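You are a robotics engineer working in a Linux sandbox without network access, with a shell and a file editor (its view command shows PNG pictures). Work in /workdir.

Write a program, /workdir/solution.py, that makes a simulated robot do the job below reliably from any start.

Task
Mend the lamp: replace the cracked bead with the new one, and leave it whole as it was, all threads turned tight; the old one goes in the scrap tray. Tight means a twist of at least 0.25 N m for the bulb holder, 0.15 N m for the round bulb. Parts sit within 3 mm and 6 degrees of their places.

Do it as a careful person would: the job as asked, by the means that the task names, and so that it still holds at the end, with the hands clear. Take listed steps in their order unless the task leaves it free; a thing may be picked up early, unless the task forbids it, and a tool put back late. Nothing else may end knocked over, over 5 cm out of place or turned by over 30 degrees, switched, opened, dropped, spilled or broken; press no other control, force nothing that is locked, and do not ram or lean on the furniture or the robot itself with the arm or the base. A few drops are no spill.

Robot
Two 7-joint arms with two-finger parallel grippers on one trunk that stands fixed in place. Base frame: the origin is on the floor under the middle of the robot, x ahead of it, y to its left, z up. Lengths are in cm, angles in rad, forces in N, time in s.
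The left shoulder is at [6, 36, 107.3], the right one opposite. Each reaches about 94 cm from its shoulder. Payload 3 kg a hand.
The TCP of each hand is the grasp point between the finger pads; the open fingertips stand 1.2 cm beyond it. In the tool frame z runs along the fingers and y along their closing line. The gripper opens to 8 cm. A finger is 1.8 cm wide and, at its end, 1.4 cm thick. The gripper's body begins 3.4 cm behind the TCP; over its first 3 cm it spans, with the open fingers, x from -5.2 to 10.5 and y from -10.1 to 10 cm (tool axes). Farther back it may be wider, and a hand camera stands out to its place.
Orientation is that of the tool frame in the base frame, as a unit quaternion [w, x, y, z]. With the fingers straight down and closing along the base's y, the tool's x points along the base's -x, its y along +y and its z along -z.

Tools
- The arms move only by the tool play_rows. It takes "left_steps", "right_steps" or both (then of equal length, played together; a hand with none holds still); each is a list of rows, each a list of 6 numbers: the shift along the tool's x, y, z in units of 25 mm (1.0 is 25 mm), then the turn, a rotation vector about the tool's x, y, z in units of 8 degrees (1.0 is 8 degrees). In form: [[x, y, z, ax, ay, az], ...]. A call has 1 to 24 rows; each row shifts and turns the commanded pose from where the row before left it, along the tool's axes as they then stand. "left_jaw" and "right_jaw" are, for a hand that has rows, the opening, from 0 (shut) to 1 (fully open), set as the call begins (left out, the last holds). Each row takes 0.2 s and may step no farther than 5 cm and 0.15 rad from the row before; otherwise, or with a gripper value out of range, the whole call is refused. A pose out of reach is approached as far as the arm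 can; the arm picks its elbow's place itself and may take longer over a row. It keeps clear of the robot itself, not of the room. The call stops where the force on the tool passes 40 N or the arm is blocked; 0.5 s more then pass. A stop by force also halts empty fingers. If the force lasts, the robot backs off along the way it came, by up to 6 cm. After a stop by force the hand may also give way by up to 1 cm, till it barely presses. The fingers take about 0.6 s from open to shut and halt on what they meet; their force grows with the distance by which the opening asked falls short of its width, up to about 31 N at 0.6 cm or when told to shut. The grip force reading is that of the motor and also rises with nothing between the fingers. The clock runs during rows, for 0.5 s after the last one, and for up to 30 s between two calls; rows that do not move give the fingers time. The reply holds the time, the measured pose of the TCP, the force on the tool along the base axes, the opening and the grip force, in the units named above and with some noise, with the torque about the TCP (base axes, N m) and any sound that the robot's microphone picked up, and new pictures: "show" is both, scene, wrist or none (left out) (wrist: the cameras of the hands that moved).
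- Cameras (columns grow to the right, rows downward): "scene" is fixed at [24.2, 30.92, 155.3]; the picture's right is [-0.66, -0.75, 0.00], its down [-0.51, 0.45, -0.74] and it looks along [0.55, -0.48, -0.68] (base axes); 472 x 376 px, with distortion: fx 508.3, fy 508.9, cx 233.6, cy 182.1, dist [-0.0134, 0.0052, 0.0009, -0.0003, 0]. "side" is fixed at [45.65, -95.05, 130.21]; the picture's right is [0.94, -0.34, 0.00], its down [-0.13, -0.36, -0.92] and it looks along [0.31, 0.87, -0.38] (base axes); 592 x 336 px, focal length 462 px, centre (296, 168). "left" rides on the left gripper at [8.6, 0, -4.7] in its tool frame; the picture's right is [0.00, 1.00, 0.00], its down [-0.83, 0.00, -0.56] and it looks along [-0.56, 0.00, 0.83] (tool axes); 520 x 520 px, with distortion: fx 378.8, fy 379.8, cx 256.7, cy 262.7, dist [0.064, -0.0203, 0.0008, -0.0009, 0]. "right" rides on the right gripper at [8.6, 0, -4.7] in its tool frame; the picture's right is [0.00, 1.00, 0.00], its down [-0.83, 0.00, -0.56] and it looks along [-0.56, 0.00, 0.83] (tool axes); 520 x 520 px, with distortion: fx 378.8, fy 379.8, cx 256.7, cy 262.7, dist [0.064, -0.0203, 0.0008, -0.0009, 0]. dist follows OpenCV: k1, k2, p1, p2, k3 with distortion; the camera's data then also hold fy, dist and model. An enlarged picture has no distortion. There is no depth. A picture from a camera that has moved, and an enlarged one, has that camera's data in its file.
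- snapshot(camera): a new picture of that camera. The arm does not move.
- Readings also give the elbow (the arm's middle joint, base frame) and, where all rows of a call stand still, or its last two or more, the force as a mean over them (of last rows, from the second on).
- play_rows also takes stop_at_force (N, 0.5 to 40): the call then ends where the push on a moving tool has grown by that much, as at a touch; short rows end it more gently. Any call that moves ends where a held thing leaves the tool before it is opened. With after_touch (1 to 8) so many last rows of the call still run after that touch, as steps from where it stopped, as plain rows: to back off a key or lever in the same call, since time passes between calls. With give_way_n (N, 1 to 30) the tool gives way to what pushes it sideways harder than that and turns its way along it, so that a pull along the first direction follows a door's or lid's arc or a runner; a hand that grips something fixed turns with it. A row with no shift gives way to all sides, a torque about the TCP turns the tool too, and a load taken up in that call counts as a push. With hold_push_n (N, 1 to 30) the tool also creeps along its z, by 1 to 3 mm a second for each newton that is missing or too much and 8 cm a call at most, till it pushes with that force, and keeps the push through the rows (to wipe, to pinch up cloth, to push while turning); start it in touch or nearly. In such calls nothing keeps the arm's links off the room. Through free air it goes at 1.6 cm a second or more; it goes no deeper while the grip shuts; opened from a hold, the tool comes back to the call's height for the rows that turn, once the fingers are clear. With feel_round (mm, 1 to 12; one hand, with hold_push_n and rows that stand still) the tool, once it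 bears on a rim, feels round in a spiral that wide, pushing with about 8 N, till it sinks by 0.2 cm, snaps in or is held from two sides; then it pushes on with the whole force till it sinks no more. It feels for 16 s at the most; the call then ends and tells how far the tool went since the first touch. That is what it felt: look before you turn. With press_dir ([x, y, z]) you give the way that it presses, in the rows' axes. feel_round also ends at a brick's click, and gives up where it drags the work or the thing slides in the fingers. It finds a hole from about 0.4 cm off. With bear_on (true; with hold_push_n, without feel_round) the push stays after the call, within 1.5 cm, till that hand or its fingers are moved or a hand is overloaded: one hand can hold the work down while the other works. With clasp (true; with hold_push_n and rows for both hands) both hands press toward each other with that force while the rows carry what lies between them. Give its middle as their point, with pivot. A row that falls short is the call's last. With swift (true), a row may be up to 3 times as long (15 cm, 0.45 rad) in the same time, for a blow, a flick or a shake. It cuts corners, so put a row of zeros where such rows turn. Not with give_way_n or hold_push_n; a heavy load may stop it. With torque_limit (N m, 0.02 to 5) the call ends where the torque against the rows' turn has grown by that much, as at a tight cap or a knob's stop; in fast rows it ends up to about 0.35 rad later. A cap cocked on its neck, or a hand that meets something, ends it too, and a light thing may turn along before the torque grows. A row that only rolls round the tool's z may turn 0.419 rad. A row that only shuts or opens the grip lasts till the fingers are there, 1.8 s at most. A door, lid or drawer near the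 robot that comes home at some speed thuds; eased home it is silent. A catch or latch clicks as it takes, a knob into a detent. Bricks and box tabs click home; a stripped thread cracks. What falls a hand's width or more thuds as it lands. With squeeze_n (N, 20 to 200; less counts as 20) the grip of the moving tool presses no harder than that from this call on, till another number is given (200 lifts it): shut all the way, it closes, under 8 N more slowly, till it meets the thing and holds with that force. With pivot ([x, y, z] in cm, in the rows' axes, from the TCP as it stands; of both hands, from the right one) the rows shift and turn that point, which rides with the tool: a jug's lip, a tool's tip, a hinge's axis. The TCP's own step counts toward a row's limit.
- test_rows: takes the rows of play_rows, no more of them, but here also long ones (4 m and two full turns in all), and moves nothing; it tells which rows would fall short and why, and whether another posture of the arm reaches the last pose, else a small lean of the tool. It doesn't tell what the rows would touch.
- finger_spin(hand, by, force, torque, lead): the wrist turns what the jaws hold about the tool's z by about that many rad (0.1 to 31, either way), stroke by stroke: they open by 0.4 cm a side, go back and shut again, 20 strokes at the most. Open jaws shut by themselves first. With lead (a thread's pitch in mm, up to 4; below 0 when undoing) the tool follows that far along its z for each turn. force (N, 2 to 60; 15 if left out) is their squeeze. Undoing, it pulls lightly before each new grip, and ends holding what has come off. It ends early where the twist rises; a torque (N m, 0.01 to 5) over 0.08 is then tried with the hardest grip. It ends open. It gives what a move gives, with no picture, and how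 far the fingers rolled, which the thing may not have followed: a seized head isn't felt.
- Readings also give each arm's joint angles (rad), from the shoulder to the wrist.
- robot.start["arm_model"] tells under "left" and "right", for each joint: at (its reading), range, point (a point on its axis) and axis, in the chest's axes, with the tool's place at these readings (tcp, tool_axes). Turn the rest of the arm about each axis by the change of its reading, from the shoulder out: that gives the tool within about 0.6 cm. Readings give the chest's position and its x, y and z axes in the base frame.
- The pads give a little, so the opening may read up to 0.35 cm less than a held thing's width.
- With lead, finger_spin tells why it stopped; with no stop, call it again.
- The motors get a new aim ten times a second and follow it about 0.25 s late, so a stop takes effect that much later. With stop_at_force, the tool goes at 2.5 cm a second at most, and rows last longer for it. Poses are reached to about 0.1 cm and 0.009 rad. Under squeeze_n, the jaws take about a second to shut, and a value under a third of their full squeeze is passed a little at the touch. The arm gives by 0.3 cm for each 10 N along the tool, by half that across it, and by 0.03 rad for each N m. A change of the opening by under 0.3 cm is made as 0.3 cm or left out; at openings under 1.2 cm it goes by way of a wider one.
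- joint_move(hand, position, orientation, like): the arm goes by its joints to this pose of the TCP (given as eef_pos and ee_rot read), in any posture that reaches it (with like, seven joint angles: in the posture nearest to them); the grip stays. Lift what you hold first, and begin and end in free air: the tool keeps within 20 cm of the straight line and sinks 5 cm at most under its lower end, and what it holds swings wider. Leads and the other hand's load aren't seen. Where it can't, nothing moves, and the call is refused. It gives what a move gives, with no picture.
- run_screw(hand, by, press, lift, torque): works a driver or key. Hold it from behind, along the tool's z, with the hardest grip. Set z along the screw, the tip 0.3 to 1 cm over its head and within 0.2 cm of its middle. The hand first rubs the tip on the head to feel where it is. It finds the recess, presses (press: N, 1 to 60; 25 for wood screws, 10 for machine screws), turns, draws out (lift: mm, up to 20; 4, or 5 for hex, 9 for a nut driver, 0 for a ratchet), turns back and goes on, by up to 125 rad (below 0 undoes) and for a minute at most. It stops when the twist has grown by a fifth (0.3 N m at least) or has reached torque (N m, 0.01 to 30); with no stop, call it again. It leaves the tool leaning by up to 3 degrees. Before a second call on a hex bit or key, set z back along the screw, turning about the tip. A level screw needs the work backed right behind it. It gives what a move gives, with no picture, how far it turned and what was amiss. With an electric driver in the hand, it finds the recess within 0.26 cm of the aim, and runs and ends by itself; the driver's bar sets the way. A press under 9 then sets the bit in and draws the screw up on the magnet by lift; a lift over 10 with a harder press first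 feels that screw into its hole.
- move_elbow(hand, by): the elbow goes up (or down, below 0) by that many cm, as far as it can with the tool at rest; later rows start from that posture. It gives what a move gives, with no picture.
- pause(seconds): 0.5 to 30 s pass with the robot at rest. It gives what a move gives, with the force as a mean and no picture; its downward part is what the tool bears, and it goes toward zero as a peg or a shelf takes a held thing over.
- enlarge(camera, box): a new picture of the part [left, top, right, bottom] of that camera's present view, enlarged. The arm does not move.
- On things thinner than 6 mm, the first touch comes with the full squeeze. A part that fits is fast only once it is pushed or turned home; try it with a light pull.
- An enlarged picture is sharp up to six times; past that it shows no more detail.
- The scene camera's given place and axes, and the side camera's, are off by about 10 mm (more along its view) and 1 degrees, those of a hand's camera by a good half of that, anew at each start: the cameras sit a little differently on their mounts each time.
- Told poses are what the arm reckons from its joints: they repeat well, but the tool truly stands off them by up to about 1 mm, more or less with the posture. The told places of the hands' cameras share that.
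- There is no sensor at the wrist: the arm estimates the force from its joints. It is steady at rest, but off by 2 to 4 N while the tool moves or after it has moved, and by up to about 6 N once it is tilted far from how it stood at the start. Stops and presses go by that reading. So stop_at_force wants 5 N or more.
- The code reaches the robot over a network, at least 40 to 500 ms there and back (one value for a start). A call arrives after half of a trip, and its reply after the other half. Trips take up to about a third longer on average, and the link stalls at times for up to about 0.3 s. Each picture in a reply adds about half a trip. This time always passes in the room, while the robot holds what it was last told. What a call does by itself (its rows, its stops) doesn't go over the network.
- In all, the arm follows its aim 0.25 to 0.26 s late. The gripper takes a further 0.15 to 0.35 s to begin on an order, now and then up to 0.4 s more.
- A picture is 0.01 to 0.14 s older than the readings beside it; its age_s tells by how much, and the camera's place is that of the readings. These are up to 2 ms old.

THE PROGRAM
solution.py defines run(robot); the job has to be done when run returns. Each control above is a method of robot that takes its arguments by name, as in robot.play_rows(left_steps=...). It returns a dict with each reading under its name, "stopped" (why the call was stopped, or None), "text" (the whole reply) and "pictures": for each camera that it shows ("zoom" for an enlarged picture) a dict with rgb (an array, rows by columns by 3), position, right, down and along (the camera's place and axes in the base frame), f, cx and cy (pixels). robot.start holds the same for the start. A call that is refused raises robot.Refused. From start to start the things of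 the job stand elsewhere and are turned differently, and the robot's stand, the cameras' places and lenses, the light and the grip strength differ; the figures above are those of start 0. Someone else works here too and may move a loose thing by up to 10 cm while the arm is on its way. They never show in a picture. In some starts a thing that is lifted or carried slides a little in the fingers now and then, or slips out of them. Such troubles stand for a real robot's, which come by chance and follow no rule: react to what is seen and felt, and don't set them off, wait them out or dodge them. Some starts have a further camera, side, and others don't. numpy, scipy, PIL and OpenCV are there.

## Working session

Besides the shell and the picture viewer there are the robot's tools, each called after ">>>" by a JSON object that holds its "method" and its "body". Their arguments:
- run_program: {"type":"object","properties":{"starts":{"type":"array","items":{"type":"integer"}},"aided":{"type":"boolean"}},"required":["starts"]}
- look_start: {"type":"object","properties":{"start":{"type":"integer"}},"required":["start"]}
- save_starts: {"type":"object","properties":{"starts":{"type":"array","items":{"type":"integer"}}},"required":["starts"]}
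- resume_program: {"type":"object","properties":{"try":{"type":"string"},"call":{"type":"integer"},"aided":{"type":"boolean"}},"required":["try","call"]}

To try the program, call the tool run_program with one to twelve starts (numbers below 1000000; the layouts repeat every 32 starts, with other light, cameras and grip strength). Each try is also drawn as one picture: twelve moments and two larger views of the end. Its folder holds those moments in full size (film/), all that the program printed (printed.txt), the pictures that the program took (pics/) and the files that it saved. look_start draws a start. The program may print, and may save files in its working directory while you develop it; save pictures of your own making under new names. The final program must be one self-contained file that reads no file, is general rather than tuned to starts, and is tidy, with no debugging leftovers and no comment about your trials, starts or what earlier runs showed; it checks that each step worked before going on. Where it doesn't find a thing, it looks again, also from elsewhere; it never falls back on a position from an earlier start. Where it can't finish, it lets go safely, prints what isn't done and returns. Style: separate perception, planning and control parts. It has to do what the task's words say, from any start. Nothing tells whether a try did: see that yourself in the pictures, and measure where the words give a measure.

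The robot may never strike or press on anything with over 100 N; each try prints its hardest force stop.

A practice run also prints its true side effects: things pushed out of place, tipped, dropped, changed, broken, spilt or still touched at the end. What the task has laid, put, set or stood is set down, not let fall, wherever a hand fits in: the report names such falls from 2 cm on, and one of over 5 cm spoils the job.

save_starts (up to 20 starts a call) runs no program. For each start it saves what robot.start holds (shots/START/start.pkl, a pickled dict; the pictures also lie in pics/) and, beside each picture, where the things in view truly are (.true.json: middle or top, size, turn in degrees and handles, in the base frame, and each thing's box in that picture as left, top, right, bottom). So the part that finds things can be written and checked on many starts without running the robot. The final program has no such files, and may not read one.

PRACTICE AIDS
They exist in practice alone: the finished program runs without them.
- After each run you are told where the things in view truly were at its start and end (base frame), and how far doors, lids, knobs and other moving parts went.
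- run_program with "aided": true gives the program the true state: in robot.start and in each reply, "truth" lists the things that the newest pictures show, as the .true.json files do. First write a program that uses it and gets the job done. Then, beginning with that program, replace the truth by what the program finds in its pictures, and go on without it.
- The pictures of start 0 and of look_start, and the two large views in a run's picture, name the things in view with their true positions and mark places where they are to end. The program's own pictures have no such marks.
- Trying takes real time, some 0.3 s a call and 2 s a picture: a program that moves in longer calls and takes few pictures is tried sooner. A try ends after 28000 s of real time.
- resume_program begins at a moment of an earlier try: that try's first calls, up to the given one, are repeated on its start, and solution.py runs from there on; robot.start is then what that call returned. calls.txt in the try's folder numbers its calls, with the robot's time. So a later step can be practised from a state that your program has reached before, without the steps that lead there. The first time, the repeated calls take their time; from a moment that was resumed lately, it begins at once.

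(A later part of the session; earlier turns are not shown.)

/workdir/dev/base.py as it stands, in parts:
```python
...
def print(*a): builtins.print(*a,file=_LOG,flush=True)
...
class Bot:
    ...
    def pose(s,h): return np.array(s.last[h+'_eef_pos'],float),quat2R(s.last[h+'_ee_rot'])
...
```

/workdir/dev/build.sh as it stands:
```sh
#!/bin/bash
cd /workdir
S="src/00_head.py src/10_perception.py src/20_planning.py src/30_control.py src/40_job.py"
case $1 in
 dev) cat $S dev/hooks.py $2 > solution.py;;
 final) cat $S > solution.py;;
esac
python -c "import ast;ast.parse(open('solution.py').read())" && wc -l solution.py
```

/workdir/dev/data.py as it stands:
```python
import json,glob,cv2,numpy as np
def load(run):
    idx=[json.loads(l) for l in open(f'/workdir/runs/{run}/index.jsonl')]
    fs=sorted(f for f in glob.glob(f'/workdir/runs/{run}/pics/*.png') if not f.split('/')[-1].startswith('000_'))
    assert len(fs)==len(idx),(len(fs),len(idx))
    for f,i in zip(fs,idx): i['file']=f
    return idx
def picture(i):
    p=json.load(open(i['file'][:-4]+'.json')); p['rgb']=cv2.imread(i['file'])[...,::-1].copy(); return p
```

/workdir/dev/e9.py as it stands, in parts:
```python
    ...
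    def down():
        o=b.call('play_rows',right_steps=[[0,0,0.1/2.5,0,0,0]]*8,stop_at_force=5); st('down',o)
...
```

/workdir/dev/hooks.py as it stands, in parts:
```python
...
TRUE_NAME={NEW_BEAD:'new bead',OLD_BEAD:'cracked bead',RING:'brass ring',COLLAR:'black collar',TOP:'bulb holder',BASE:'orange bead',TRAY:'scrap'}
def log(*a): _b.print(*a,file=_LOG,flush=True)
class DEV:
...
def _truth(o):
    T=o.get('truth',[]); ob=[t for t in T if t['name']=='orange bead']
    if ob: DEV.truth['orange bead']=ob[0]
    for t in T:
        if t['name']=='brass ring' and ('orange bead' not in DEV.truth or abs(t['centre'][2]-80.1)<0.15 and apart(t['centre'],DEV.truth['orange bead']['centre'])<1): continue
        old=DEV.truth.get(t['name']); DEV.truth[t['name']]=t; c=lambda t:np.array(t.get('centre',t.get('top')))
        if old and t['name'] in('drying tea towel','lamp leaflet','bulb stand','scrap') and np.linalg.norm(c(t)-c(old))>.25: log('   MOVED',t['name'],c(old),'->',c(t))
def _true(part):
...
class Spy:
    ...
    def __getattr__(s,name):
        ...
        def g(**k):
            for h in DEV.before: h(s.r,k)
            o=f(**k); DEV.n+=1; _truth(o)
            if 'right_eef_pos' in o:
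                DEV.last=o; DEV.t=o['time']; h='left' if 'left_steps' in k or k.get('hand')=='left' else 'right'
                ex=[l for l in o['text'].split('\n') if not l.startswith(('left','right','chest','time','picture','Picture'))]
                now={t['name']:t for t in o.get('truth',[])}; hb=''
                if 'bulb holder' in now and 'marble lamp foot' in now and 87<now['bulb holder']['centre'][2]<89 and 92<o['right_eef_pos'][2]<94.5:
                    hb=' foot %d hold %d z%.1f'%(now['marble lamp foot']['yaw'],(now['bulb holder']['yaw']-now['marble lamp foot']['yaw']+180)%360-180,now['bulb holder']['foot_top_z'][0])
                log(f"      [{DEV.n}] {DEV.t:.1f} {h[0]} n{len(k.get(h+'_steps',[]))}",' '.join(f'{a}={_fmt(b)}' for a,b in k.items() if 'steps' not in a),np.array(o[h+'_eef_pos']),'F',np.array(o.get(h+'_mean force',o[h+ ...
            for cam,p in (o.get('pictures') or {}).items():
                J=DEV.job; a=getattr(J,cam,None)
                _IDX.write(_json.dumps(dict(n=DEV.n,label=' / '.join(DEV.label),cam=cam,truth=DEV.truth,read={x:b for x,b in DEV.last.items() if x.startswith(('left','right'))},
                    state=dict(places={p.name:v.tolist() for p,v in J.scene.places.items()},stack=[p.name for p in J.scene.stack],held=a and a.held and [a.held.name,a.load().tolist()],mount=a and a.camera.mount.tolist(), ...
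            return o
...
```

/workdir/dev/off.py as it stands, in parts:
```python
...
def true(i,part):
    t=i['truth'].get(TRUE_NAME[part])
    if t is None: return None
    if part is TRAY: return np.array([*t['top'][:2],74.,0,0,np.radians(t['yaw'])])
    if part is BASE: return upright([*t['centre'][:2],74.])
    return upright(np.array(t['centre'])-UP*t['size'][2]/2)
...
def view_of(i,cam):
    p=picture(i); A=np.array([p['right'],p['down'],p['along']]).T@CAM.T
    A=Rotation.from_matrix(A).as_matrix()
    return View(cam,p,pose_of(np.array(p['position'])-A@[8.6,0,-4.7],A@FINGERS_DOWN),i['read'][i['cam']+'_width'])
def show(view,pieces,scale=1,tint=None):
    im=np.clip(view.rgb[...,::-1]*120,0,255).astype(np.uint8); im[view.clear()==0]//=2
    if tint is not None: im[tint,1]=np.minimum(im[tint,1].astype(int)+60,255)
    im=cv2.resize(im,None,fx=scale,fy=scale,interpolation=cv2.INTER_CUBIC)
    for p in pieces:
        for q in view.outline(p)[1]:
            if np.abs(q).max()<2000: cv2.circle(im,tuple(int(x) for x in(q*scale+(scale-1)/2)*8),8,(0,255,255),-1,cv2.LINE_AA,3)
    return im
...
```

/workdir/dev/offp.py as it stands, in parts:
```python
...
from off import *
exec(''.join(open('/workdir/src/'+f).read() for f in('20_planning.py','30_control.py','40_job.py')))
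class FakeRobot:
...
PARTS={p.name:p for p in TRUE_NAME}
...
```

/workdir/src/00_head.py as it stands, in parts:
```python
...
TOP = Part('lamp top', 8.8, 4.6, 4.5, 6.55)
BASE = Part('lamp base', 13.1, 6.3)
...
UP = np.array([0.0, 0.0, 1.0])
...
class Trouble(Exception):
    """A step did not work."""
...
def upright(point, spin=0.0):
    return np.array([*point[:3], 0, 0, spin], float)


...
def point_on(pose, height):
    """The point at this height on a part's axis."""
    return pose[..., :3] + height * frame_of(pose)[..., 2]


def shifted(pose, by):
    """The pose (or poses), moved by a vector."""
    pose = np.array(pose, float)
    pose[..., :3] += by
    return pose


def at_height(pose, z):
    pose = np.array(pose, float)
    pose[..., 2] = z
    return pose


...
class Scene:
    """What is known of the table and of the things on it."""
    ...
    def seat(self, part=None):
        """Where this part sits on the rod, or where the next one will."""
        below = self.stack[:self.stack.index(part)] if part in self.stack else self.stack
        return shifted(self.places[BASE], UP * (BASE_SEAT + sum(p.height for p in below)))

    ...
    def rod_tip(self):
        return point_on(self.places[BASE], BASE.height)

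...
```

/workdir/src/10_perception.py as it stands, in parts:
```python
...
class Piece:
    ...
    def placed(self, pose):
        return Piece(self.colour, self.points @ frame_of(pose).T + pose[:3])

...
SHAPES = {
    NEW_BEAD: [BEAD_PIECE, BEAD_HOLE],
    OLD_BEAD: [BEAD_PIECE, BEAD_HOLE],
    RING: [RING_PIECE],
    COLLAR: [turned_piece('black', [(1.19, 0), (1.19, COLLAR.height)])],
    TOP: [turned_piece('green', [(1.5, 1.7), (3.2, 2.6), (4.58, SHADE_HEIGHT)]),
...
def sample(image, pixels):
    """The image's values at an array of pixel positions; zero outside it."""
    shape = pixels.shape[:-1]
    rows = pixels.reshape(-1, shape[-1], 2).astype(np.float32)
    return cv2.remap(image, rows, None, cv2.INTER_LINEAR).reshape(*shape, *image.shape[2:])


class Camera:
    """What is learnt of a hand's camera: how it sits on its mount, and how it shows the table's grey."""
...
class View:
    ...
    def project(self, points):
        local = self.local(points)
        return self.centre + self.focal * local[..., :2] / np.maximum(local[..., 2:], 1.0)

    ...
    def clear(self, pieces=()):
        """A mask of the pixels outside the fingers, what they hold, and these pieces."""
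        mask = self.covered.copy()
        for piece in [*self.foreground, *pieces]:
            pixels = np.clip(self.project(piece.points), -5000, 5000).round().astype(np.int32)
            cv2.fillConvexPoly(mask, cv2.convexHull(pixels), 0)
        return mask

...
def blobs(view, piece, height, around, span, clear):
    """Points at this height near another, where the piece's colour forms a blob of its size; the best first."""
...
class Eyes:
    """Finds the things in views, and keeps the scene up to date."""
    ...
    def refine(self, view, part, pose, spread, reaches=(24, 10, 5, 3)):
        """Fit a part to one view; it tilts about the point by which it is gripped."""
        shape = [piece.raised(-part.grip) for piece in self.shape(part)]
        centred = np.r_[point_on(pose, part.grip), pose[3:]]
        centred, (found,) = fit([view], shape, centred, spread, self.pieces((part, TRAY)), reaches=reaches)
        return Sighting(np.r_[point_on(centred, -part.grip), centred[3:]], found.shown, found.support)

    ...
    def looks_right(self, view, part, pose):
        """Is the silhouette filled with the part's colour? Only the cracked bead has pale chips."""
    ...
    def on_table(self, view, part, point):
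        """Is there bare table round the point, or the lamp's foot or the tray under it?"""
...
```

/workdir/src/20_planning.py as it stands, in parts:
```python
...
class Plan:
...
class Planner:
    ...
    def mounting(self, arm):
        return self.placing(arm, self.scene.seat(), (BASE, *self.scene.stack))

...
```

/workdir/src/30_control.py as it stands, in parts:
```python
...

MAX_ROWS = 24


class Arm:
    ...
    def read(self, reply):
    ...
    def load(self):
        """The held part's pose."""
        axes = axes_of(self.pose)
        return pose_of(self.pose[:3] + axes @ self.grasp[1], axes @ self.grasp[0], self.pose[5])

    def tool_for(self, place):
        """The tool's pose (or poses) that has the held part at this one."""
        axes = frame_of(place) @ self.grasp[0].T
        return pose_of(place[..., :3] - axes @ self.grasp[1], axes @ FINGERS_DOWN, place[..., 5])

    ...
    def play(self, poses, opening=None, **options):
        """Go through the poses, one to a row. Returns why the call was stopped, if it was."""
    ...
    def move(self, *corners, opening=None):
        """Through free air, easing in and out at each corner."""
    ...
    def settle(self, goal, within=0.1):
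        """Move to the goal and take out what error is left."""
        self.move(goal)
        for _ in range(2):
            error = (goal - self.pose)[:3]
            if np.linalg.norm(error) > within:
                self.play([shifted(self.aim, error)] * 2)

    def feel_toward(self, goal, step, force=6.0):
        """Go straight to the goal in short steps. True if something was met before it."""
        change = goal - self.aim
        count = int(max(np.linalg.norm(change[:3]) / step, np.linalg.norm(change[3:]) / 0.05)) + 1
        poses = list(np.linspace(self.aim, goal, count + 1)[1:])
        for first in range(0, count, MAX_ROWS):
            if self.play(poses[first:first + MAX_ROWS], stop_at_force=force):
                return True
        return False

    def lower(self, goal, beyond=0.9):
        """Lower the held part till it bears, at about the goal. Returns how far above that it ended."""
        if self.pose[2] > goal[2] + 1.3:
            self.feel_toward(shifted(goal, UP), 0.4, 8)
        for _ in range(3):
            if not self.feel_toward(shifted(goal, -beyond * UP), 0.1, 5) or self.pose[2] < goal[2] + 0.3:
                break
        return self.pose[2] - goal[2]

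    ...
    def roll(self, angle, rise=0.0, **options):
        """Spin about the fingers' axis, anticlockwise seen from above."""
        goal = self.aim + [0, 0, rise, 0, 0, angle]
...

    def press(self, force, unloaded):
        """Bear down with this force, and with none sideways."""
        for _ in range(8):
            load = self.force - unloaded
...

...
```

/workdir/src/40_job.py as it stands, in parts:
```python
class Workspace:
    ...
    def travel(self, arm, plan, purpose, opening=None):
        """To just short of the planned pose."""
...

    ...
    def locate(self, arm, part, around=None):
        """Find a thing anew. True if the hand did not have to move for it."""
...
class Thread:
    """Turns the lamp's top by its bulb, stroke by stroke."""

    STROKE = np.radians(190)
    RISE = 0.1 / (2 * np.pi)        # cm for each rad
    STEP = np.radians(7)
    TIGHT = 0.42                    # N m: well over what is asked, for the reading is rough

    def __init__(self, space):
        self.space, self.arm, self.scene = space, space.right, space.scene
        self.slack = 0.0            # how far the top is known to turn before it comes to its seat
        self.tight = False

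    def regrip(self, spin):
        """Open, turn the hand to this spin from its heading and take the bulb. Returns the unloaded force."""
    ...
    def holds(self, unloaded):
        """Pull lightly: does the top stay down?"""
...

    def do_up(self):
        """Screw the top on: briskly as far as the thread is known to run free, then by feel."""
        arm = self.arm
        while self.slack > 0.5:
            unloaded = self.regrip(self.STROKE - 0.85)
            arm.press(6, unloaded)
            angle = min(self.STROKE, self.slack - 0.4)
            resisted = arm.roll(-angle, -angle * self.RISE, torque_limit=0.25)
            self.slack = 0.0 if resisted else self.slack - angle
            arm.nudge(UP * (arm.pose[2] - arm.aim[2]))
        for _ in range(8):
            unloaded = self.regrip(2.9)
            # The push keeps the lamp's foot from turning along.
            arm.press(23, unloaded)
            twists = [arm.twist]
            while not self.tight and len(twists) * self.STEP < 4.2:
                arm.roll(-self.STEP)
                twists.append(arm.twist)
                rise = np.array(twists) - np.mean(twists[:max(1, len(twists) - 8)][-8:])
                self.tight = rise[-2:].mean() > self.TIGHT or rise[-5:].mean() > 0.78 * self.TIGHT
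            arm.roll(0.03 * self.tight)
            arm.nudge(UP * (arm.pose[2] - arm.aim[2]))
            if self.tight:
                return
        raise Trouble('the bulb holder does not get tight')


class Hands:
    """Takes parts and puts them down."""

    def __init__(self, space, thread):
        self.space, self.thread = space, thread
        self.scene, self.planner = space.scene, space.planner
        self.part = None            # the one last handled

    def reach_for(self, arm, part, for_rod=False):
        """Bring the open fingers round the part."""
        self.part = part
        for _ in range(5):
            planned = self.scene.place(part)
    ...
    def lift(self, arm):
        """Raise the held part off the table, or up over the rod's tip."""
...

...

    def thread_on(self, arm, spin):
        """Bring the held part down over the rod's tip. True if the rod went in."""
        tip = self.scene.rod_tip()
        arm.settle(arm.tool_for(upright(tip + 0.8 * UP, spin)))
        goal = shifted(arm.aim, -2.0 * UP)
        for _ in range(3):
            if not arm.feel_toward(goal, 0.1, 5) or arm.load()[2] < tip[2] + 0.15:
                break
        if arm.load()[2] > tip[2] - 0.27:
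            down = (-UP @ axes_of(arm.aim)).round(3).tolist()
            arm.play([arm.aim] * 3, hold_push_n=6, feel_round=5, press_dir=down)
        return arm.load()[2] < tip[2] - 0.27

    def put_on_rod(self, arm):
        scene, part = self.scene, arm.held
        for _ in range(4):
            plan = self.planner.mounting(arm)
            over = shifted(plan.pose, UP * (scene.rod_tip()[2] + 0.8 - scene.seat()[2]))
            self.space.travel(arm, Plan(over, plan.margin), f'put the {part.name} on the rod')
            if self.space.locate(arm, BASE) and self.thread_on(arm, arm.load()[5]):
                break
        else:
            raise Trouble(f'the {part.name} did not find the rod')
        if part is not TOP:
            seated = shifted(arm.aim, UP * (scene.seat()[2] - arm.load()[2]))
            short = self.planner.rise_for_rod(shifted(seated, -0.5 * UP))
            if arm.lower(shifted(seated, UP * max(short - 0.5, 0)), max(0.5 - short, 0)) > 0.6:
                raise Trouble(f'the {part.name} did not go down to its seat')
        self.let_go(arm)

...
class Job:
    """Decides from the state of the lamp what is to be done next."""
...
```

```bash
cd /workdir && grep -v "MOVED drying" runs/021_start1/log.txt > /tmp/l1; grep -A9 "> thread_on" /tmp/l1 | cut -c1-200 | grep -v "^<.*spot\|follow"; sed -n '/\[300\]/p' /tmp/l0; grep -n "300" runs/021_start0/calls.txt | head -3 | cut -c1-600
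```

```text
> thread_on right 2.36
      [212] 492.7 r n2  [68.01  3.94 89.9 ] F [ 1.   0.  -2.8] M 0.18 w 4.43 q4 1.40 q7 -1.08
      [213] 494.1 r n2  [68.21  3.86 90.02] F [ 2.1  0.4 -1.3] M 0.04 w 4.43 q4 1.40 q7 -1.09
      [214] 499.4 r n21 stop_at_force=5 [68.21  3.87 87.95] F [ 2.  -0.8 -2.2] M 0.08 w 4.43 q4 1.39 q7 -1.06
< thread_on = True  
      [215] 502.5 r n11 stop_at_force=8 [68.24  3.9  83.72] F [ 1.3  0.8 -1. ] M 0.05 w 4.43 q4 1.36 q7 -1.02
      [216] 506.4 r n13 stop_at_force=5 [68.25  3.91 82.67] F [ 1.9 -0.5  0.9] M 0.2 w 4.43 q4 1.35 q7 -1.02 stopped in row 13 (right hand): the force on the tool changed by as much as was asked; the 
> let_go right
      [217] 507.7 r n1 right_jaw=0.75 [68.25  3.91 82.67] F [ 1.8 -0.2  0.6] M 0.2 w 6.02 q4 1.35 q7 -1.02
      [218] 509.1 r n2  [65.69  6.26 86.2 ] F [ 2.1  0.9 -0.4] M -0.04 w 6.02 q4 1.39 q7 -1.02
--
> thread_on right 0.57
      [231] 538.7 r n2  [68.42  3.52 88.91] F [ 0.9 -0.8 -1. ] M 0.17 w 2.59 q4 1.35 q7 0.09
      [232] 540.0 r n2  [68.51  3.41 89.09] F [-1.2 -0.1 -0.1] M -0.03 w 2.59 q4 1.34 q7 0.08
      [233] 545.1 r n21 stop_at_force=5 [68.48  3.5  87.  ] F [-0.9 -1.3  0.1] M 0.09 w 2.59 q4 1.35 q7 0.09
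< thread_on = True  
      [234] 546.7 r n3 stop_at_force=8 [68.5   3.5  86.21] F [ 0.4 -0.8 -0.5] M 0.02 w 2.59 q4 1.35 q7 0.09
      [235] 550.7 r n16 stop_at_force=5 [68.5   3.49 85.19] F [ 0.  -0.6  1.1] M 0.14 w 2.59 q4 1.34 q7 0.09 stopped in row 15 (right hand): the force on the tool changed by as much as was asked; the 
> let_go right
      [236] 552.2 r n1 right_jaw=0.52 [68.5   3.5  85.19] F [ 0.1 -0.5  0.9] M 0.15 w 4.21 q4 1.34 q7 0.09
      [237] 553.7 r n2  [68.51  3.42 90.17] F [ 1.1 -1.   1.3] M 0.01 w 4.21 q4 1.34 q7 0.08
--
> thread_on right 0.56
      [249] 579.5 r n2  [68.44  3.47 89.07] F [-0.8 -0.7  0.5] M 0.02 w 2.27 q4 1.36 q7 0.09
      [250] 584.7 r n21 stop_at_force=5 [68.47  3.46 86.96] F [-0.7 -1.6  1.2] M 0.26 w 2.27 q4 1.36 q7 0.09
< thread_on = True  
      [251] 588.0 r n13 stop_at_force=5 [68.47  3.49 86.24] F [-1.2 -1.5  1.8] M 0.13 w 2.27 q4 1.36 q7 0.09 stopped in row 11 (right hand): the force on the tool changed by as much as was asked; the 
> let_go right
      [252] 589.6 r n1 right_jaw=0.47 [68.47  3.49 86.24] F [-1.2 -1.4  1.7] M 0.12 w 3.78 q4 1.36 q7 0.09
      [253] 591.1 r n2  [68.44  3.4  91.28] F [ 0.5 -1.  -0.8] M 0.02 w 3.78 q4 1.36 q7 0.09
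> locate right collar [68.47  3.55 84.91  0.01 -0.    0.56]
      [254] 592.3 r n1 show=wrist [68.49  3.42 91.21] F [ 0.8 -0.8 -0.1] M -0.08 w 3.78 q4 1.35 q7 0.09
--
> thread_on right 0.56
      [265] 615.1 r n2  [68.53  3.53 94.05] F [0.2 0.7 0.4] M 0.17 w 4.29 q4 1.33 q7 0.09
      [266] 618.4 r n21 stop_at_force=5 [68.5   3.51 93.22] F [-0.4 -1.7  1.5] M 0.1 w 4.29 q4 1.33 q7 0.09 foot -101 hold -61 z86.9 stopped in row 11 (right hand): the force on the tool changed by as
      [267] 635.3 r n3 hold_push_n=6 feel_round=5 press_dir=(0.01, 0.01, 1.00) [69.23  2.84 92.98] F [-1.6 -1.3  5.2] M 0.05 w 4.29 q4 1.33 q7 0.07 foot -92 hold -70 z86.7 the right tool went since th
< thread_on = True  
> let_go right
      [268] 638.0 r n1 right_jaw=0.74 [69.22  2.82 92.93] F [-2.1 -0.5  0.2] M 0.0 w 5.89 q4 1.34 q7 0.07 foot -92 hold -70 z86.6
      [269] 639.4 r n2  [69.27  2.75 97.78] F [ 0.6 -0.6  0.1] M -0.04 w 5.89 q4 1.29 q7 0.07
> locate right lamp top [69.26  2.92 86.62  0.   -0.    0.57]
      [270] 640.6 r n1 show=wrist [69.27  2.76 97.75] F [ 0.7 -0.2  0.1] M -0.02 w 5.89 q4 1.28 q7 0.07
      [300] 651.7 r n3 hold_push_n=6 feel_round=5 press_dir=(0.01, 0.02, 1.00) [ 70.42 -20.97  93.11] F [0.8 0.6 4.6] M 0.17 w 4.33 q4 1.77 q7 0.18 foot -91 hold -81 z86.7 the right tool went since the first touch: [-0.6, -0.25, -0.16]
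300:300 651.7 s play_rows
501:501 1300.6 s play_rows
```

```bash
cd /workdir && cat dev/base.py | head -60; grep -n "\[26[2-5]\]" /tmp/l1 | cut -c1-150; sed -n 262,266p runs/021_start1/calls.txt
```

```text
import numpy as np, cv2, pickle, time
from scipy.spatial.transform import Rotation as Rot
np.set_printoptions(precision=3,suppress=True,linewidth=200)
_LOG=open('log.txt','w')
import builtins
def print(*a): builtins.print(*a,file=_LOG,flush=True)
def quat2R(q): return Rot.from_quat([q[1],q[2],q[3],q[0]]).as_matrix()
def R2quat(R):
    q=Rot.from_matrix(R).as_quat(); return [q[3],q[0],q[1],q[2]]
DOWN=np.diag([-1.,1,-1])
def Rz(a): return Rot.from_euler('z',a).as_matrix()
def Ry(a): return Rot.from_euler('y',a).as_matrix()
def ori(yaw=0,pitch=0,roll=0):
    "yaw about vertical (deg); pitch>0: fingers point away along the heading"
    return Rz(np.radians(yaw))@Ry(-np.radians(pitch))@DOWN@Rz(np.radians(roll))
class Bot:
    def __init__(s,robot):
        s.r=robot; s.last=robot.start; s.n=0
    def pose(s,h): return np.array(s.last[h+'_eef_pos'],float),quat2R(s.last[h+'_ee_rot'])
    def call(s,name,**k):
        o=getattr(s.r,name)(**k); s.n+=1
        if 'left_eef_pos' in o: s.last=o
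        return o
    def rows(s,p0,R0,p1,R1,step=3.0,ang=0.12,n=None):
        rv=Rot.from_matrix(R0.T@R1).as_rotvec()
        n=n or max(1,int(np.ceil(max(np.linalg.norm(p1-p0)/step,np.linalg.norm(rv)/ang))))
        out=[];R=R0
        for i in range(n):
            out.append(list(R.T@(p1-p0)/n/2.5)+list(rv/n/np.radians(8)))
            R=R@Rot.from_rotvec(rv/n).as_matrix()
        return [[float(x) for x in r] for r in out]
    def move(s,h,p,R=None,jaw=None,step=3.0,ang=0.12,**k):
        p0,R0=s.pose(h); R=R0 if R is None else R
        rows=s.rows(p0,R0,np.array(p,float),R,step,ang)
        while rows:
            a={h+'_steps':rows[:24]}; rows=rows[24:]
            if jaw is not None: a[h+'_jaw']=jaw
            o=s.call('play_rows',**a,**k)
            if o['stopped']: print('STOPPED',o['stopped']); break
        q,Q=s.pose(h)
        print(f"[{s.n}] t={o['time']:.1f} move {h} ->",np.array(p),'err',q-p,'ang',round(np.degrees(Rot.from_matrix(Q.T@R).magnitude()),2),'F',o[h+'_wrist_force'],'w',o[h+'_width'],o[h+'_grip_force'])
        return o
    def look(s,h,target,dist,yaw,pitch):
        R=ori(yaw,pitch); cam=np.array([8.6,0,-4.7]); al=np.array([-.56,0,.83])
        p=np.array(target)-R@(cam+dist*al)
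        return s.move(h,p,R)
def thing(o,name):
    t=o['truth']; t=t['things'] if isinstance(t,dict) else t
    return [x for x in t if x['name']==name]
NAMES=['marble lamp foot','round bulb','green enamel shade','bulb holder','black collar','brass ring','cracked bead','new bead','bulb stand']
def tr(o,*names):
    for t in o.get('truth',[]):
        if any(n in t['name'] for n in names): print('    T',t['name'],t.get('centre',t.get('top')),'yaw',t.get('yaw'),'tilt',t.get('tilt'),t.get('foot_top_z'))
def brief(o,h):
    ls=[l for l in o['text'].split('\n') if not l.startswith(('left' if h=='right' else 'right','chest')) and 'elbow' not in l]
    print('   ',' | '.join(ls)); print('    extra keys',{k:v for k,v in o.items() if not k.startswith(('left','right','chest')) and k not in('text','pictures','truth','time')})
def T(o,name,i=0):
    x=thing(o,name); return x[i] if x else {}
def yaws(o): return ' '.join(f"{n[:4]} {T(o,n).get('yaw')} z{T(o,n).get('foot_top_z',[0])[0]}" for n in('marble lamp foot','bulb holder','round bulb'))
def roll(b,h,deg,n=1,dz=0,still=0,**k):
481:      [262] 608.3 r n1 show=wrist [ 63.42 -11.33  81.73] F [-2.  -1.1 -1.7] M -0.03 w 4.29 q4 1.92 q7 0.09
485:      [263] 612.2 r n13  [68.38  3.52 99.  ] F [-1.5 -1.3 -0.2] M 0.15 w 4.29 q4 1.29 q7 0.09
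487:      [264] 613.4 r n1 show=wrist [68.43  3.51 99.04] F [-1.6 -1.2 -0.7] M 0.2 w 4.29 q4 1.28 q7 0.09
493:      [265] 615.1 r n2  [68.53  3.53 94.05] F [0.2 0.7 0.4] M 0.17 w 4.29 q4 1.33 q7 0.09
262 608.3 s play_rows
263 612.2 s play_rows
264 613.4 s play_rows
265 615.1 s play_rows
266 618.4 s play_rows
```

```bash
cd /workdir && python - <<'EOF'
import pickle
s=pickle.load(open('shots/1/start.pkl','rb'))
open('dev/resume_base.py','w').write('''
ARM_MODEL=%r
def resumed(robot):
    if 'arm_model' not in robot.start: robot.start['arm_model']=ARM_MODEL
    return Spy(robot)
def tr(*parts): return ' | '.join('%%s %%s t%%s z%%s'%%(p.name,DEV.truth[TRUE_NAME[p]]['centre'],DEV.truth[TRUE_NAME[p]].get('tilt'),DEV.truth[TRUE_NAME[p]].get('foot_top_z',[0])[0]) for p in parts)
'''%s['arm_model'])
EOF
sed -i 's/a=getattr(J,cam,None)/a=getattr(J,cam) if cam in("left","right") else None/' dev/hooks.py
python - <<'EOF'
s=open('/workdir/dev/hooks.py').read()
s=s.replace("in('drying tea towel','lamp leaflet','bulb stand','scrap')","in('lamp leaflet','bulb stand','scrap')")
open('/workdir/dev/hooks.py','w').write(s)
EOF
cat > dev/x1.py <<'EOF'
def run(robot):
    spy=resumed(robot); J=Job(spy); arm=J.right; arm.aim=arm.pose.copy()
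    o=spy.snapshot(camera='scene'); log(tr(TOP,BASE))
    c=upright([68.53,3.53,93.85],arm.pose[5]); c[3:5]=arm.pose[3:5]
    def probe(d,force=12):
        arm.settle(shifted(c,[*d,0]),0.04)
        p=arm.pose[:2]-c[:2]
        arm.feel_toward(shifted(arm.aim,-1.3*UP),0.1,force)
        z=arm.pose[2]; q=arm.pose[:2]-c[:2]; F=arm.force; spy.snapshot(camera='scene'); t=tr(TOP,BASE)
        held=arm.feel_toward(at_height(arm.aim,c[2]),0.1,6) and arm.feel_toward(at_height(arm.aim,c[2]),0.1,6)
        log('PROBE',d,p,q,'z %.2f'%z,F,t,'HELD' if held else '')
        return held
    for d in [(0,0),(.1,0),(-.1,0),(0,.1),(0,-.1),(.2,0),(-.2,0),(0,.2),(0,-.2),(.3,0),(-.3,0),(0,.3),(0,-.3),(.45,0),(-.45,0),(0,.45),(0,-.45),(0,0)]:
        if probe(d): break
EOF
dev/build.sh dev "dev/resume_base.py dev/x1.py"
```

```text
1678 solution.py
```

>>> {"method": "resume_program", "body": {"try": "021_start1", "call": 265, "aided": true}}

```text
start 1: the program ran to its end; ended at 822 s after 111 calls; force stops 0; side effects: bl bulb is still touched; picture: runs/022_start1/film.png
truly, at the start (base frame, cm): marble lamp foot middle [68.6, 3.4, 80.5], turned -100.0 degrees; orange bead middle [68.4, 3.5, 77.9], turned -100.0 degrees; brass ring middle [68.4, 3.5, 80.1], turned -100.0 degrees; new bead middle [60.5, 16.6, 75.7], turned 178.0 degrees; brass ring middle [68.4, 3.5, 84.5], turned -100.0 degrees; black collar middle [68.4, 3.5, 85.6], turned -100.0 degrees; green enamel shade middle [68.4, 3.5, 89.1], turned -100.0 degrees; bulb holder middle [68.4, 3.5, 87.9], turned -100.0 degrees; round bulb middle [68.4, 3.5, 91.5], turned -100.0 degrees; cracked bead middle [68.4, 3.5, 82.3], turned -100.0 degrees; scrap top [82.4, 12.7, 74.4], turned -86.0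 degrees; drying tea towel middle [63.9, 54.8, 118.6], its own corners [[64.4, 43.9, 106.8], [64.6, 65.9, 108.5], [63.3, 64.8, 107.4], [63.7, 42.9, 109.3]], 6% lying open; bulb stand middle [80.0, -13.0, 75.0], turned -90.0 degrees; silver valve middle [80.2, -34.7, 79.1], turned -90.0 degrees
truly, at the end (base frame, cm): marble lamp foot middle [68.7, 3.4, 80.5], turned -101.0 degrees; orange bead middle [68.5, 3.5, 77.9], turned -101.0 degrees; brass ring middle [68.6, 3.5, 80.1], turned -101.0 degrees; new bead middle [68.6, 3.5, 82.3], turned 178.0 degrees; brass ring middle [68.6, 3.5, 84.5], turned 70.0 degrees; black collar middle [68.6, 3.4, 85.6], turned -102.0 degrees; green enamel shade middle [68.5, 3.4, 90.5], turned 177.0 degrees; bulb holder middle [68.6, 3.5, 89.3], turned -162.0 degrees; round bulb middle [68.6, 3.5, 93.0], turned -162.0 degrees; cracked bead middle [82.7, 12.7, 76.1], turned -14.0 degrees; scrap top [82.4, 12.7, 74.4], turned -86.0 degrees; scrap tray middle [82.4, 12.7, 75.1], turned -86.0 degrees; bulb stand middle [80.0, -13.0, 75.0], turned -90.0 degrees; drying tea towel middle [63.9, 54.8, 118.6], its own corners [[64.4, 43.9, 106.8], [64.6, 65.9, 108.5], [63.3, 64.8, 107.4], [63.7, 42.9, 109.3]], 6% lying open; lamp leaflet middle [100.4, -3.7, 87.3], turned -96.0 degrees; drying tea towel middle [72.0, 54.1, 95.2], its own corners [[73.3, 41.8, 85.4], [73.2, 64.2, 85.2], [71.4, 65.7, 84.1], [71.3, 43.3, 83.9]], 5% lying open
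```

```bash
cd /workdir && grep -v "^      \[" runs/022_start1/log.txt | cut -c1-200; grep "stop_at_force=12" runs/022_start1/log.txt | head -2 | cut -c1-400
```

```text
lamp top [68.7, 3.5, 89.5] t1 z87.8 | lamp base [68.5, 3.5, 77.9] t0 z76.2
PROBE (0, 0) [ 0.01 -0.02] [-0.06 -0.01] z 92.84 [-0.8  0.4  2.6] lamp top [68.5, 3.5, 88.3] t0 z86.6 | lamp base [68.5, 3.5, 77.9] t0 z76.2 
PROBE (0.1, 0) [0.08 0.05] [-0.04  0.01] z 92.86 [-3.6 -1.  -0.7] lamp top [68.6, 3.5, 88.3] t0 z86.6 | lamp base [68.6, 3.5, 77.9] t0 z76.2 
PROBE (-0.1, 0) [-0.14  0.02] [-0.04  0.  ] z 92.84 [-1.1 -1.9  4.3] lamp top [68.5, 3.5, 88.3] t0 z86.6 | lamp base [68.5, 3.5, 77.9] t0 z76.2 
PROBE (0, 0.1) [0.06 0.06] [-0.04  0.01] z 92.86 [-3.3 -2.5  3.2] lamp top [68.5, 3.5, 88.3] t0 z86.6 | lamp base [68.5, 3.5, 77.9] t0 z76.2 
PROBE (0, -0.1) [ 0.   -0.08] [-0.04 -0.01] z 92.84 [-2.5  0.7  4.7] lamp top [68.6, 3.5, 88.3] t0 z86.6 | lamp base [68.6, 3.5, 77.9] t0 z76.2 
PROBE (0.2, 0) [ 0.24 -0.07] [ 0.29 -0.03] z 93.37 [-0.7  0.5  0.7] lamp top [68.8, 3.5, 88.8] t0 z87.1 | lamp base [68.6, 3.5, 77.9] t0 z76.2 
PROBE (-0.2, 0) [-0.21  0.06] [-0.1  -0.02] z 92.86 [ 3.6 -0.5  4.1] lamp top [68.5, 3.5, 88.3] t0 z86.6 | lamp base [68.5, 3.5, 77.9] t0 z76.2 
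PROBE (0, 0.2) [0.  0.2] [0.04 0.25] z 93.40 [-1.3  1.2  1.1] lamp top [68.7, 3.7, 88.8] t0 z87.1 | lamp base [68.5, 3.5, 77.9] t0 z76.2 
PROBE (0, -0.2) [-0.03 -0.22] [-0.03 -0.04] z 92.88 [-2.   3.3  6.8] lamp top [68.5, 3.5, 88.3] t0 z86.6 | lamp base [68.5, 3.5, 77.9] t0 z76.2 
PROBE (0.3, 0) [0.24 0.01] [0.37 0.08] z 93.37 [-1.3 -0.4  2. ] lamp top [68.9, 3.5, 88.8] t1 z87.0 | lamp base [68.5, 3.5, 77.9] t0 z76.2 
PROBE (-0.3, 0) [-0.19  0.  ] [-0.07 -0.03] z 92.86 [ 2.4 -0.1  4. ] lamp top [68.5, 3.5, 88.3] t0 z86.6 | lamp base [68.5, 3.5, 77.9] t0 z76.2 
PROBE (0, 0.3) [-0.01  0.27] [0.07 0.34] z 93.37 [-1.6  1.5 10.4] lamp top [68.7, 3.8, 88.8] t0 z87.1 | lamp base [68.5, 3.5, 77.9] t0 z76.2 
PROBE (0, -0.3) [-0.04 -0.33] [ 0.06 -0.29] z 93.38 [-0.1  0.4  0.8] lamp top [68.6, 3.2, 88.8] t0 z87.1 | lamp base [68.5, 3.5, 77.9] t0 z76.2 
PROBE (0.45, 0) [0.51 0.05] [0.6  0.07] z 93.36 [-0.3 -0.8  0.6] lamp top [69.1, 3.5, 88.8] t1 z87.0 | lamp base [68.5, 3.5, 77.9] t0 z76.2 
PROBE (-0.45, 0) [-0.45  0.01] [-0.42  0.03] z 93.40 [ 0.4 -0.7  1.1] lamp top [68.1, 3.4, 88.8] t1 z87.1 | lamp base [68.5, 3.5, 77.9] t0 z76.2 
PROBE (0, 0.45) [0.04 0.46] [0.11 0.5 ] z 93.36 [-0.8  0.3  1.5] lamp top [68.6, 3.9, 88.8] t2 z87.0 | lamp base [68.5, 3.5, 77.9] t0 z76.2 
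PROBE (0, -0.45) [ 0.02 -0.38] [ 0.02 -0.38] z 93.38 [-0.7 -0.6  1.1] lamp top [68.5, 3.0, 88.8] t2 z87.0 | lamp base [68.5, 3.5, 77.9] t0 z76.2 
PROBE (0, 0) [0.01 0.  ] [-0.04 -0.01] z 92.88 [-4.8 -2.8  6.7] lamp top [68.5, 3.5, 88.3] t0 z86.6 | lamp base [68.5, 3.5, 77.9] t0 z76.2 
      [4] 622.3 r n13 stop_at_force=12 [68.47  3.52 92.84] F [-0.8  0.4  2.6] M 0.08 w 4.29 q4 1.34 q7 0.10 foot -101 hold -61 z86.6 stopped in row 13 (right hand): the force on the tool changed by as much as was asked; the commanded pose now lies on the row's li
      [11] 635.5 r n13 stop_at_force=12 [68.49  3.54 92.86] F [-3.6 -1.  -0.7] M 0.02 w 4.29 q4 1.34 q7 0.09 foot -101 hold -61 z86.6 stopped in row 13 (right hand): the force on the tool changed by as much as was asked; the commanded pose now lies on the row's li
```

```bash
cd /workdir && cat > dev/ed.py <<'EOF'
def sub(f,a,b):
    s=open(f).read(); assert s.count(a)==1,(f,a,s.count(a)); open(f,'w').write(s.replace(a,b))
def between(f,a,b,new):
    s=open(f).read(); assert s.count(a)==1,(a,s.count(a)); i=s.index(a); j=s.index(b,i+1); open(f,'w').write(s[:i]+new+s[j:])
H,P,PL,C,J=[f'/workdir/src/{n}.py' for n in('00_head','10_perception','20_planning','30_control','40_job')]
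EOF
cd dev && python - <<'EOF'
from ed import *
between(J,'    def thread_on(self, arm, spin):','        else:\n            raise Trouble(f\'the {part.name} did not find the rod','''    def thread_on(self, arm):
        """Bring the held part down over the rod's tip, trying round about if it stands on it. True if it went on."""
        tip, unloaded = self.scene.rod_tip(), arm.force
        over = arm.tool_for(upright(tip + 0.7 * UP, arm.load()[5]))
        for aside in self.ROUND_ABOUT:
            arm.sink_to(shifted(over, aside))
            arm.feel_toward(shifted(arm.aim, -2.0 * UP), 0.1, FIRM)
            if arm.load()[2] < tip[2] - 0.26:
                return arm.held is not TOP or self.thread.catch(unloaded)
            self.lift(arm)
        return False

    def put_on_rod(self, arm):
        scene, part = self.scene, arm.held
        for _ in range(4):
            plan = self.planner.mounting(arm)
            over = shifted(plan.pose, UP * (scene.rod_tip()[2] + 0.8 - scene.seat()[2]))
            self.space.travel(arm, Plan(over, plan.margin), f'put the {part.name} on the rod')
            if self.space.locate(arm, BASE) and self.thread_on(arm):
                break
''')
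sub(J,'''    """Takes parts and puts them down."""
''','''    """Takes parts and puts them down."""

    ROUND_ABOUT = [(0, 0, 0)] + [(0.3 * np.cos(a), 0.3 * np.sin(a), 0) for a in np.arange(6) * np.pi / 3]
''')
sub(J,'''    def do_up(self):''','''    def catch(self, unloaded):
        """Give the top, which was just put on, a short turn. True if its thread has caught."""
        self.arm.press(6, unloaded)
        self.arm.roll(-self.FIRST_TURN)
        if not self.holds(unloaded):
            return False
        self.slack -= self.FIRST_TURN
        self.arm.press(0, unloaded)
        return True

    def do_up(self):''')
sub(J,'''    STEP = np.radians(7)
''','''    FIRST_TURN = np.radians(35)
    STEP = np.radians(7)
''')
sub(C,'''MAX_ROWS = 24
''','''MAX_ROWS = 24
FIRM = 12.0                 # N: a push that seats a part and is well above the noise of the force reading
''')
sub(C,'''    def feel_toward(self''','''    def sink_to(self, goal):
        """Come down on the goal, taking out the error without turning back, for friction would bring it in again."""
        self.move(shifted(goal, 1.4 * UP))
        for height in (0.7, 0.0):
            self.play([shifted(goal, height * UP + (self.aim - self.pose)[:3])] * 2)

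    def feel_toward(self''')
between(C,'''        if self.pose[2] > goal[2] + 1.3:''','''        return self.pose[2] - goal[2]''','''        if self.pose[2] > goal[2] + 1.3:
            self.feel_toward(shifted(goal, UP), 0.3, FIRM)
        for _ in range(4):
            if not self.feel_toward(shifted(goal, -beyond * UP), 0.1, FIRM) or self.pose[2] < goal[2] + 0.3:
                break
''')
EOF
cat > dbg.py <<'EOF'
# offline replay helper for new-format runs
from offp import *
def entry(run,n):
    return [i for i in load(run) if i['n']==n][0]
def state(i):
    st=i['state']; cam=Camera(); cam.mount=np.array(st['mount']); cam.grey=np.array(st['grey'],np.float32) if st['grey'] else None; cam.calibrated=True
    sc=Scene(places={PARTS[k]:np.array(v) for k,v in st['places'].items()},stack=[PARTS[k] for k in st['stack']])
    class T: level=sc.places[BASE][2]; front=40; left=50
    sc.table=T; v=view_of(i,cam)
    if st['held']: v.held=PARTS[st['held'][0]],np.array(st['held'][1])
    return sc,Eyes(sc),v
EOF
grep -B2 "spot view ring .* = False" /tmp/l0 | head -3 | cut -c1-120; python - <<'EOF'
import json
print(len(open('/workdir/runs/021_start0/index.jsonl').readlines()))
EOF
ls ../runs/021_start0/pics/*.png | wc -l; ls ../runs/021_start0/pics | tail -3
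```

```text
> locate right ring [ 70.98 -47.77  73.97   0.    -0.     2.22]
      [151] 292.2 r n1 show=wrist [ 70.95 -47.67  80.23] F [ 0.3 -0.2 -0.6] M 0.03 w 4.21 q4 1.74 q7 -2.10
< spot view ring [ 70.98 -47.77  73.97   0.    -0.     2.22] = False [ 70.98 -47.77  73.97   0.    -0.     2.22] ERR [-0
157
162
579_right.png
582_scene.json
582_scene.png
```

```bash
cd /workdir/dev && sed -i "s/    assert len(fs)==len(idx),(len(fs),len(idx))/    assert len(fs)-len(idx) in(0,1),(len(fs),len(idx))/" data.py && cat > d1.py <<'EOF'
from dbg import *
run,n,part=sys.argv[1],int(sys.argv[2]),PARTS[sys.argv[3]]
i=entry(run,n); sc,E,v=state(i); t=true(i,part); 
s=E.refine(v,part,t,[1.5,1.5,.04,0,0,0]); print(s, E.looks_right(v,part,s.pose), E.on_table(v,part,point_on(s.pose,part.height/2)))
key=SHAPES[part][0]; print(blobs(v,key,74+key.points[:,2].mean(),t,3,v.clear()))
im=show(v,[p.placed(s.pose) for p in SHAPES[part]],1,v.bare_table>0)
cv2.imwrite('/workdir/view/d1.png',np.hstack([im,cv2.imread(i['file'])]))
EOF
python d1.py 021_start0 151 ring
```

```text
Sighting(pose=array([ 70.98, -47.83,  74.  ,   0.  ,   0.  ,   0.  ]), shown=np.float64(1.0), support=np.float64(0.52)) False True
[[ 71.34 -48.75  74.5 ]]
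```

View /workdir/view/d1.png

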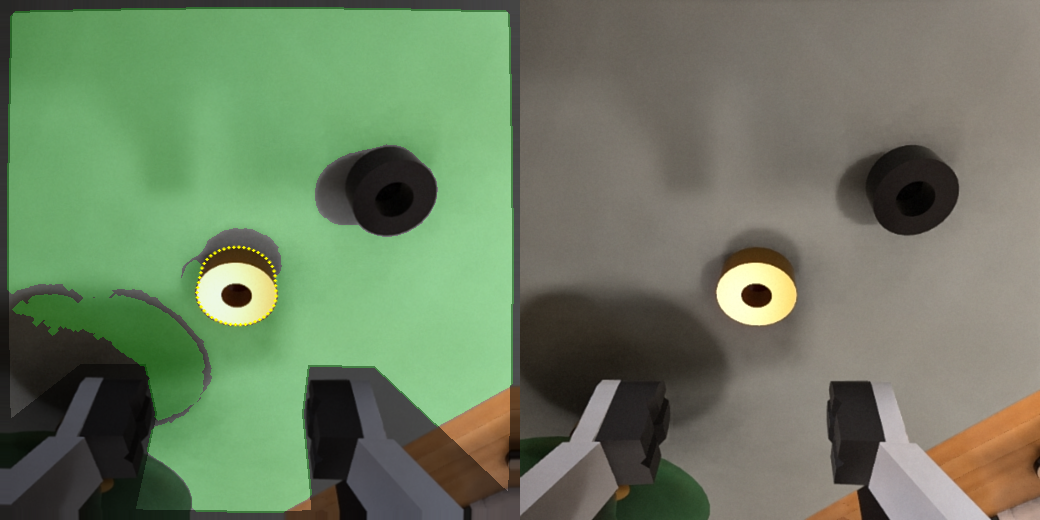

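```bash
cd /workdir/dev && cat > d2.py <<'EOF'
from dbg import *
i=entry('021_start0',151); sc,E,v=state(i); print('grey',v.camera.grey,'ring glare',v.hsv[310,225],v.hsv[275,250],v.hsv[300,265],cv2.imread(i['file'])[310,225])
S=pickle.load(open('setup.pkl','rb'))
for r in RUNS:
    cam=S[r][2]; d=load(r); i=[x for x in d if x['label']=='calib'][1]; v=view_of(i,cam); b=true(i,BASE)
    foot=sample(v.hsv,v.project(b[:3]+np.array([[4.5*np.cos(a),4.5*np.sin(a),2.2] for a in np.arange(12)*.52]))[None])[0]
    foot=foot[foot[:,1]<.35]
    bulb=sample(v.hsv,v.project(b[:3]+np.array([[0,0,18.75]]))[None])[0,0]
    print(r,'grey',cam.grey,'foot max',foot[foot[:,2].argmax()],'bulb',bulb,'rawmax',cv2.imread(i['file']).reshape(-1,3).max(0))
EOF
python d2.py
```

```text
grey [0.5  0.48 0.44] ring glare [83.91  0.12  2.08] [63.34  0.28  2.01] [53.84  0.39  1.99] [208 254 254]
019_start0 grey [0.49 0.47 0.43] foot max [16.59  0.07  1.64] bulb [20.81  0.06  1.29] rawmax [255 255 255]
020_start1 grey [0.54 0.56 0.52] foot max [12.4   0.07  1.34] bulb [253.76   0.04   1.64] rawmax [255 255 255]
020_start2 grey [0.5  0.48 0.44] foot max [19.42  0.09  1.4 ] bulb [17.94  0.09  1.1 ] rawmax [246 248 251]
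020_start3 grey [0.42 0.4  0.37] foot max [19.28  0.08  1.76] bulb [305.12   0.02   1.97] rawmax [243 250 255]
020_start4 grey [0.5  0.49 0.45] foot max [15.77  0.07  1.52] bulb [23.77  0.16  0.88] rawmax [252 255 255]
020_start5 grey [0.41 0.42 0.41] foot max [17.8   0.13  1.68] bulb [313.65   0.03   2.2 ] rawmax [255 255 255]
020_start6 grey [0.49 0.47 0.42] foot max [19.63  0.1   1.48] bulb [327.46   0.03   1.49] rawmax [243 251 255]
020_start7 grey [0.51 0.5  0.47] foot max [15.88  0.09  1.51] bulb [354.93   0.05   1.41] rawmax [255 255 255]
020_start8 grey [0.5  0.51 0.47] foot max [17.82  0.09  1.48] bulb [304.18   0.03   1.66] rawmax [255 255 255]
020_start9 grey [0.44 0.45 0.43] foot max [18.16  0.08  1.61] bulb [258.58   0.03   2.13] rawmax [255 255 255]
020_start10 grey [0.45 0.44 0.41] foot max [18.79  0.09  1.76] bulb [298.52   0.05   1.6 ] rawmax [255 255 255]
020_start11 grey [0.46 0.45 0.42] foot max [16.47  0.09  1.62] bulb [333.39   0.03   1.7 ] rawmax [255 255 255]
020_start12 grey [0.53 0.49 0.43] foot max [16.73  0.1   1.37] bulb [16.52  0.13  0.96] rawmax [244 252 255]
```

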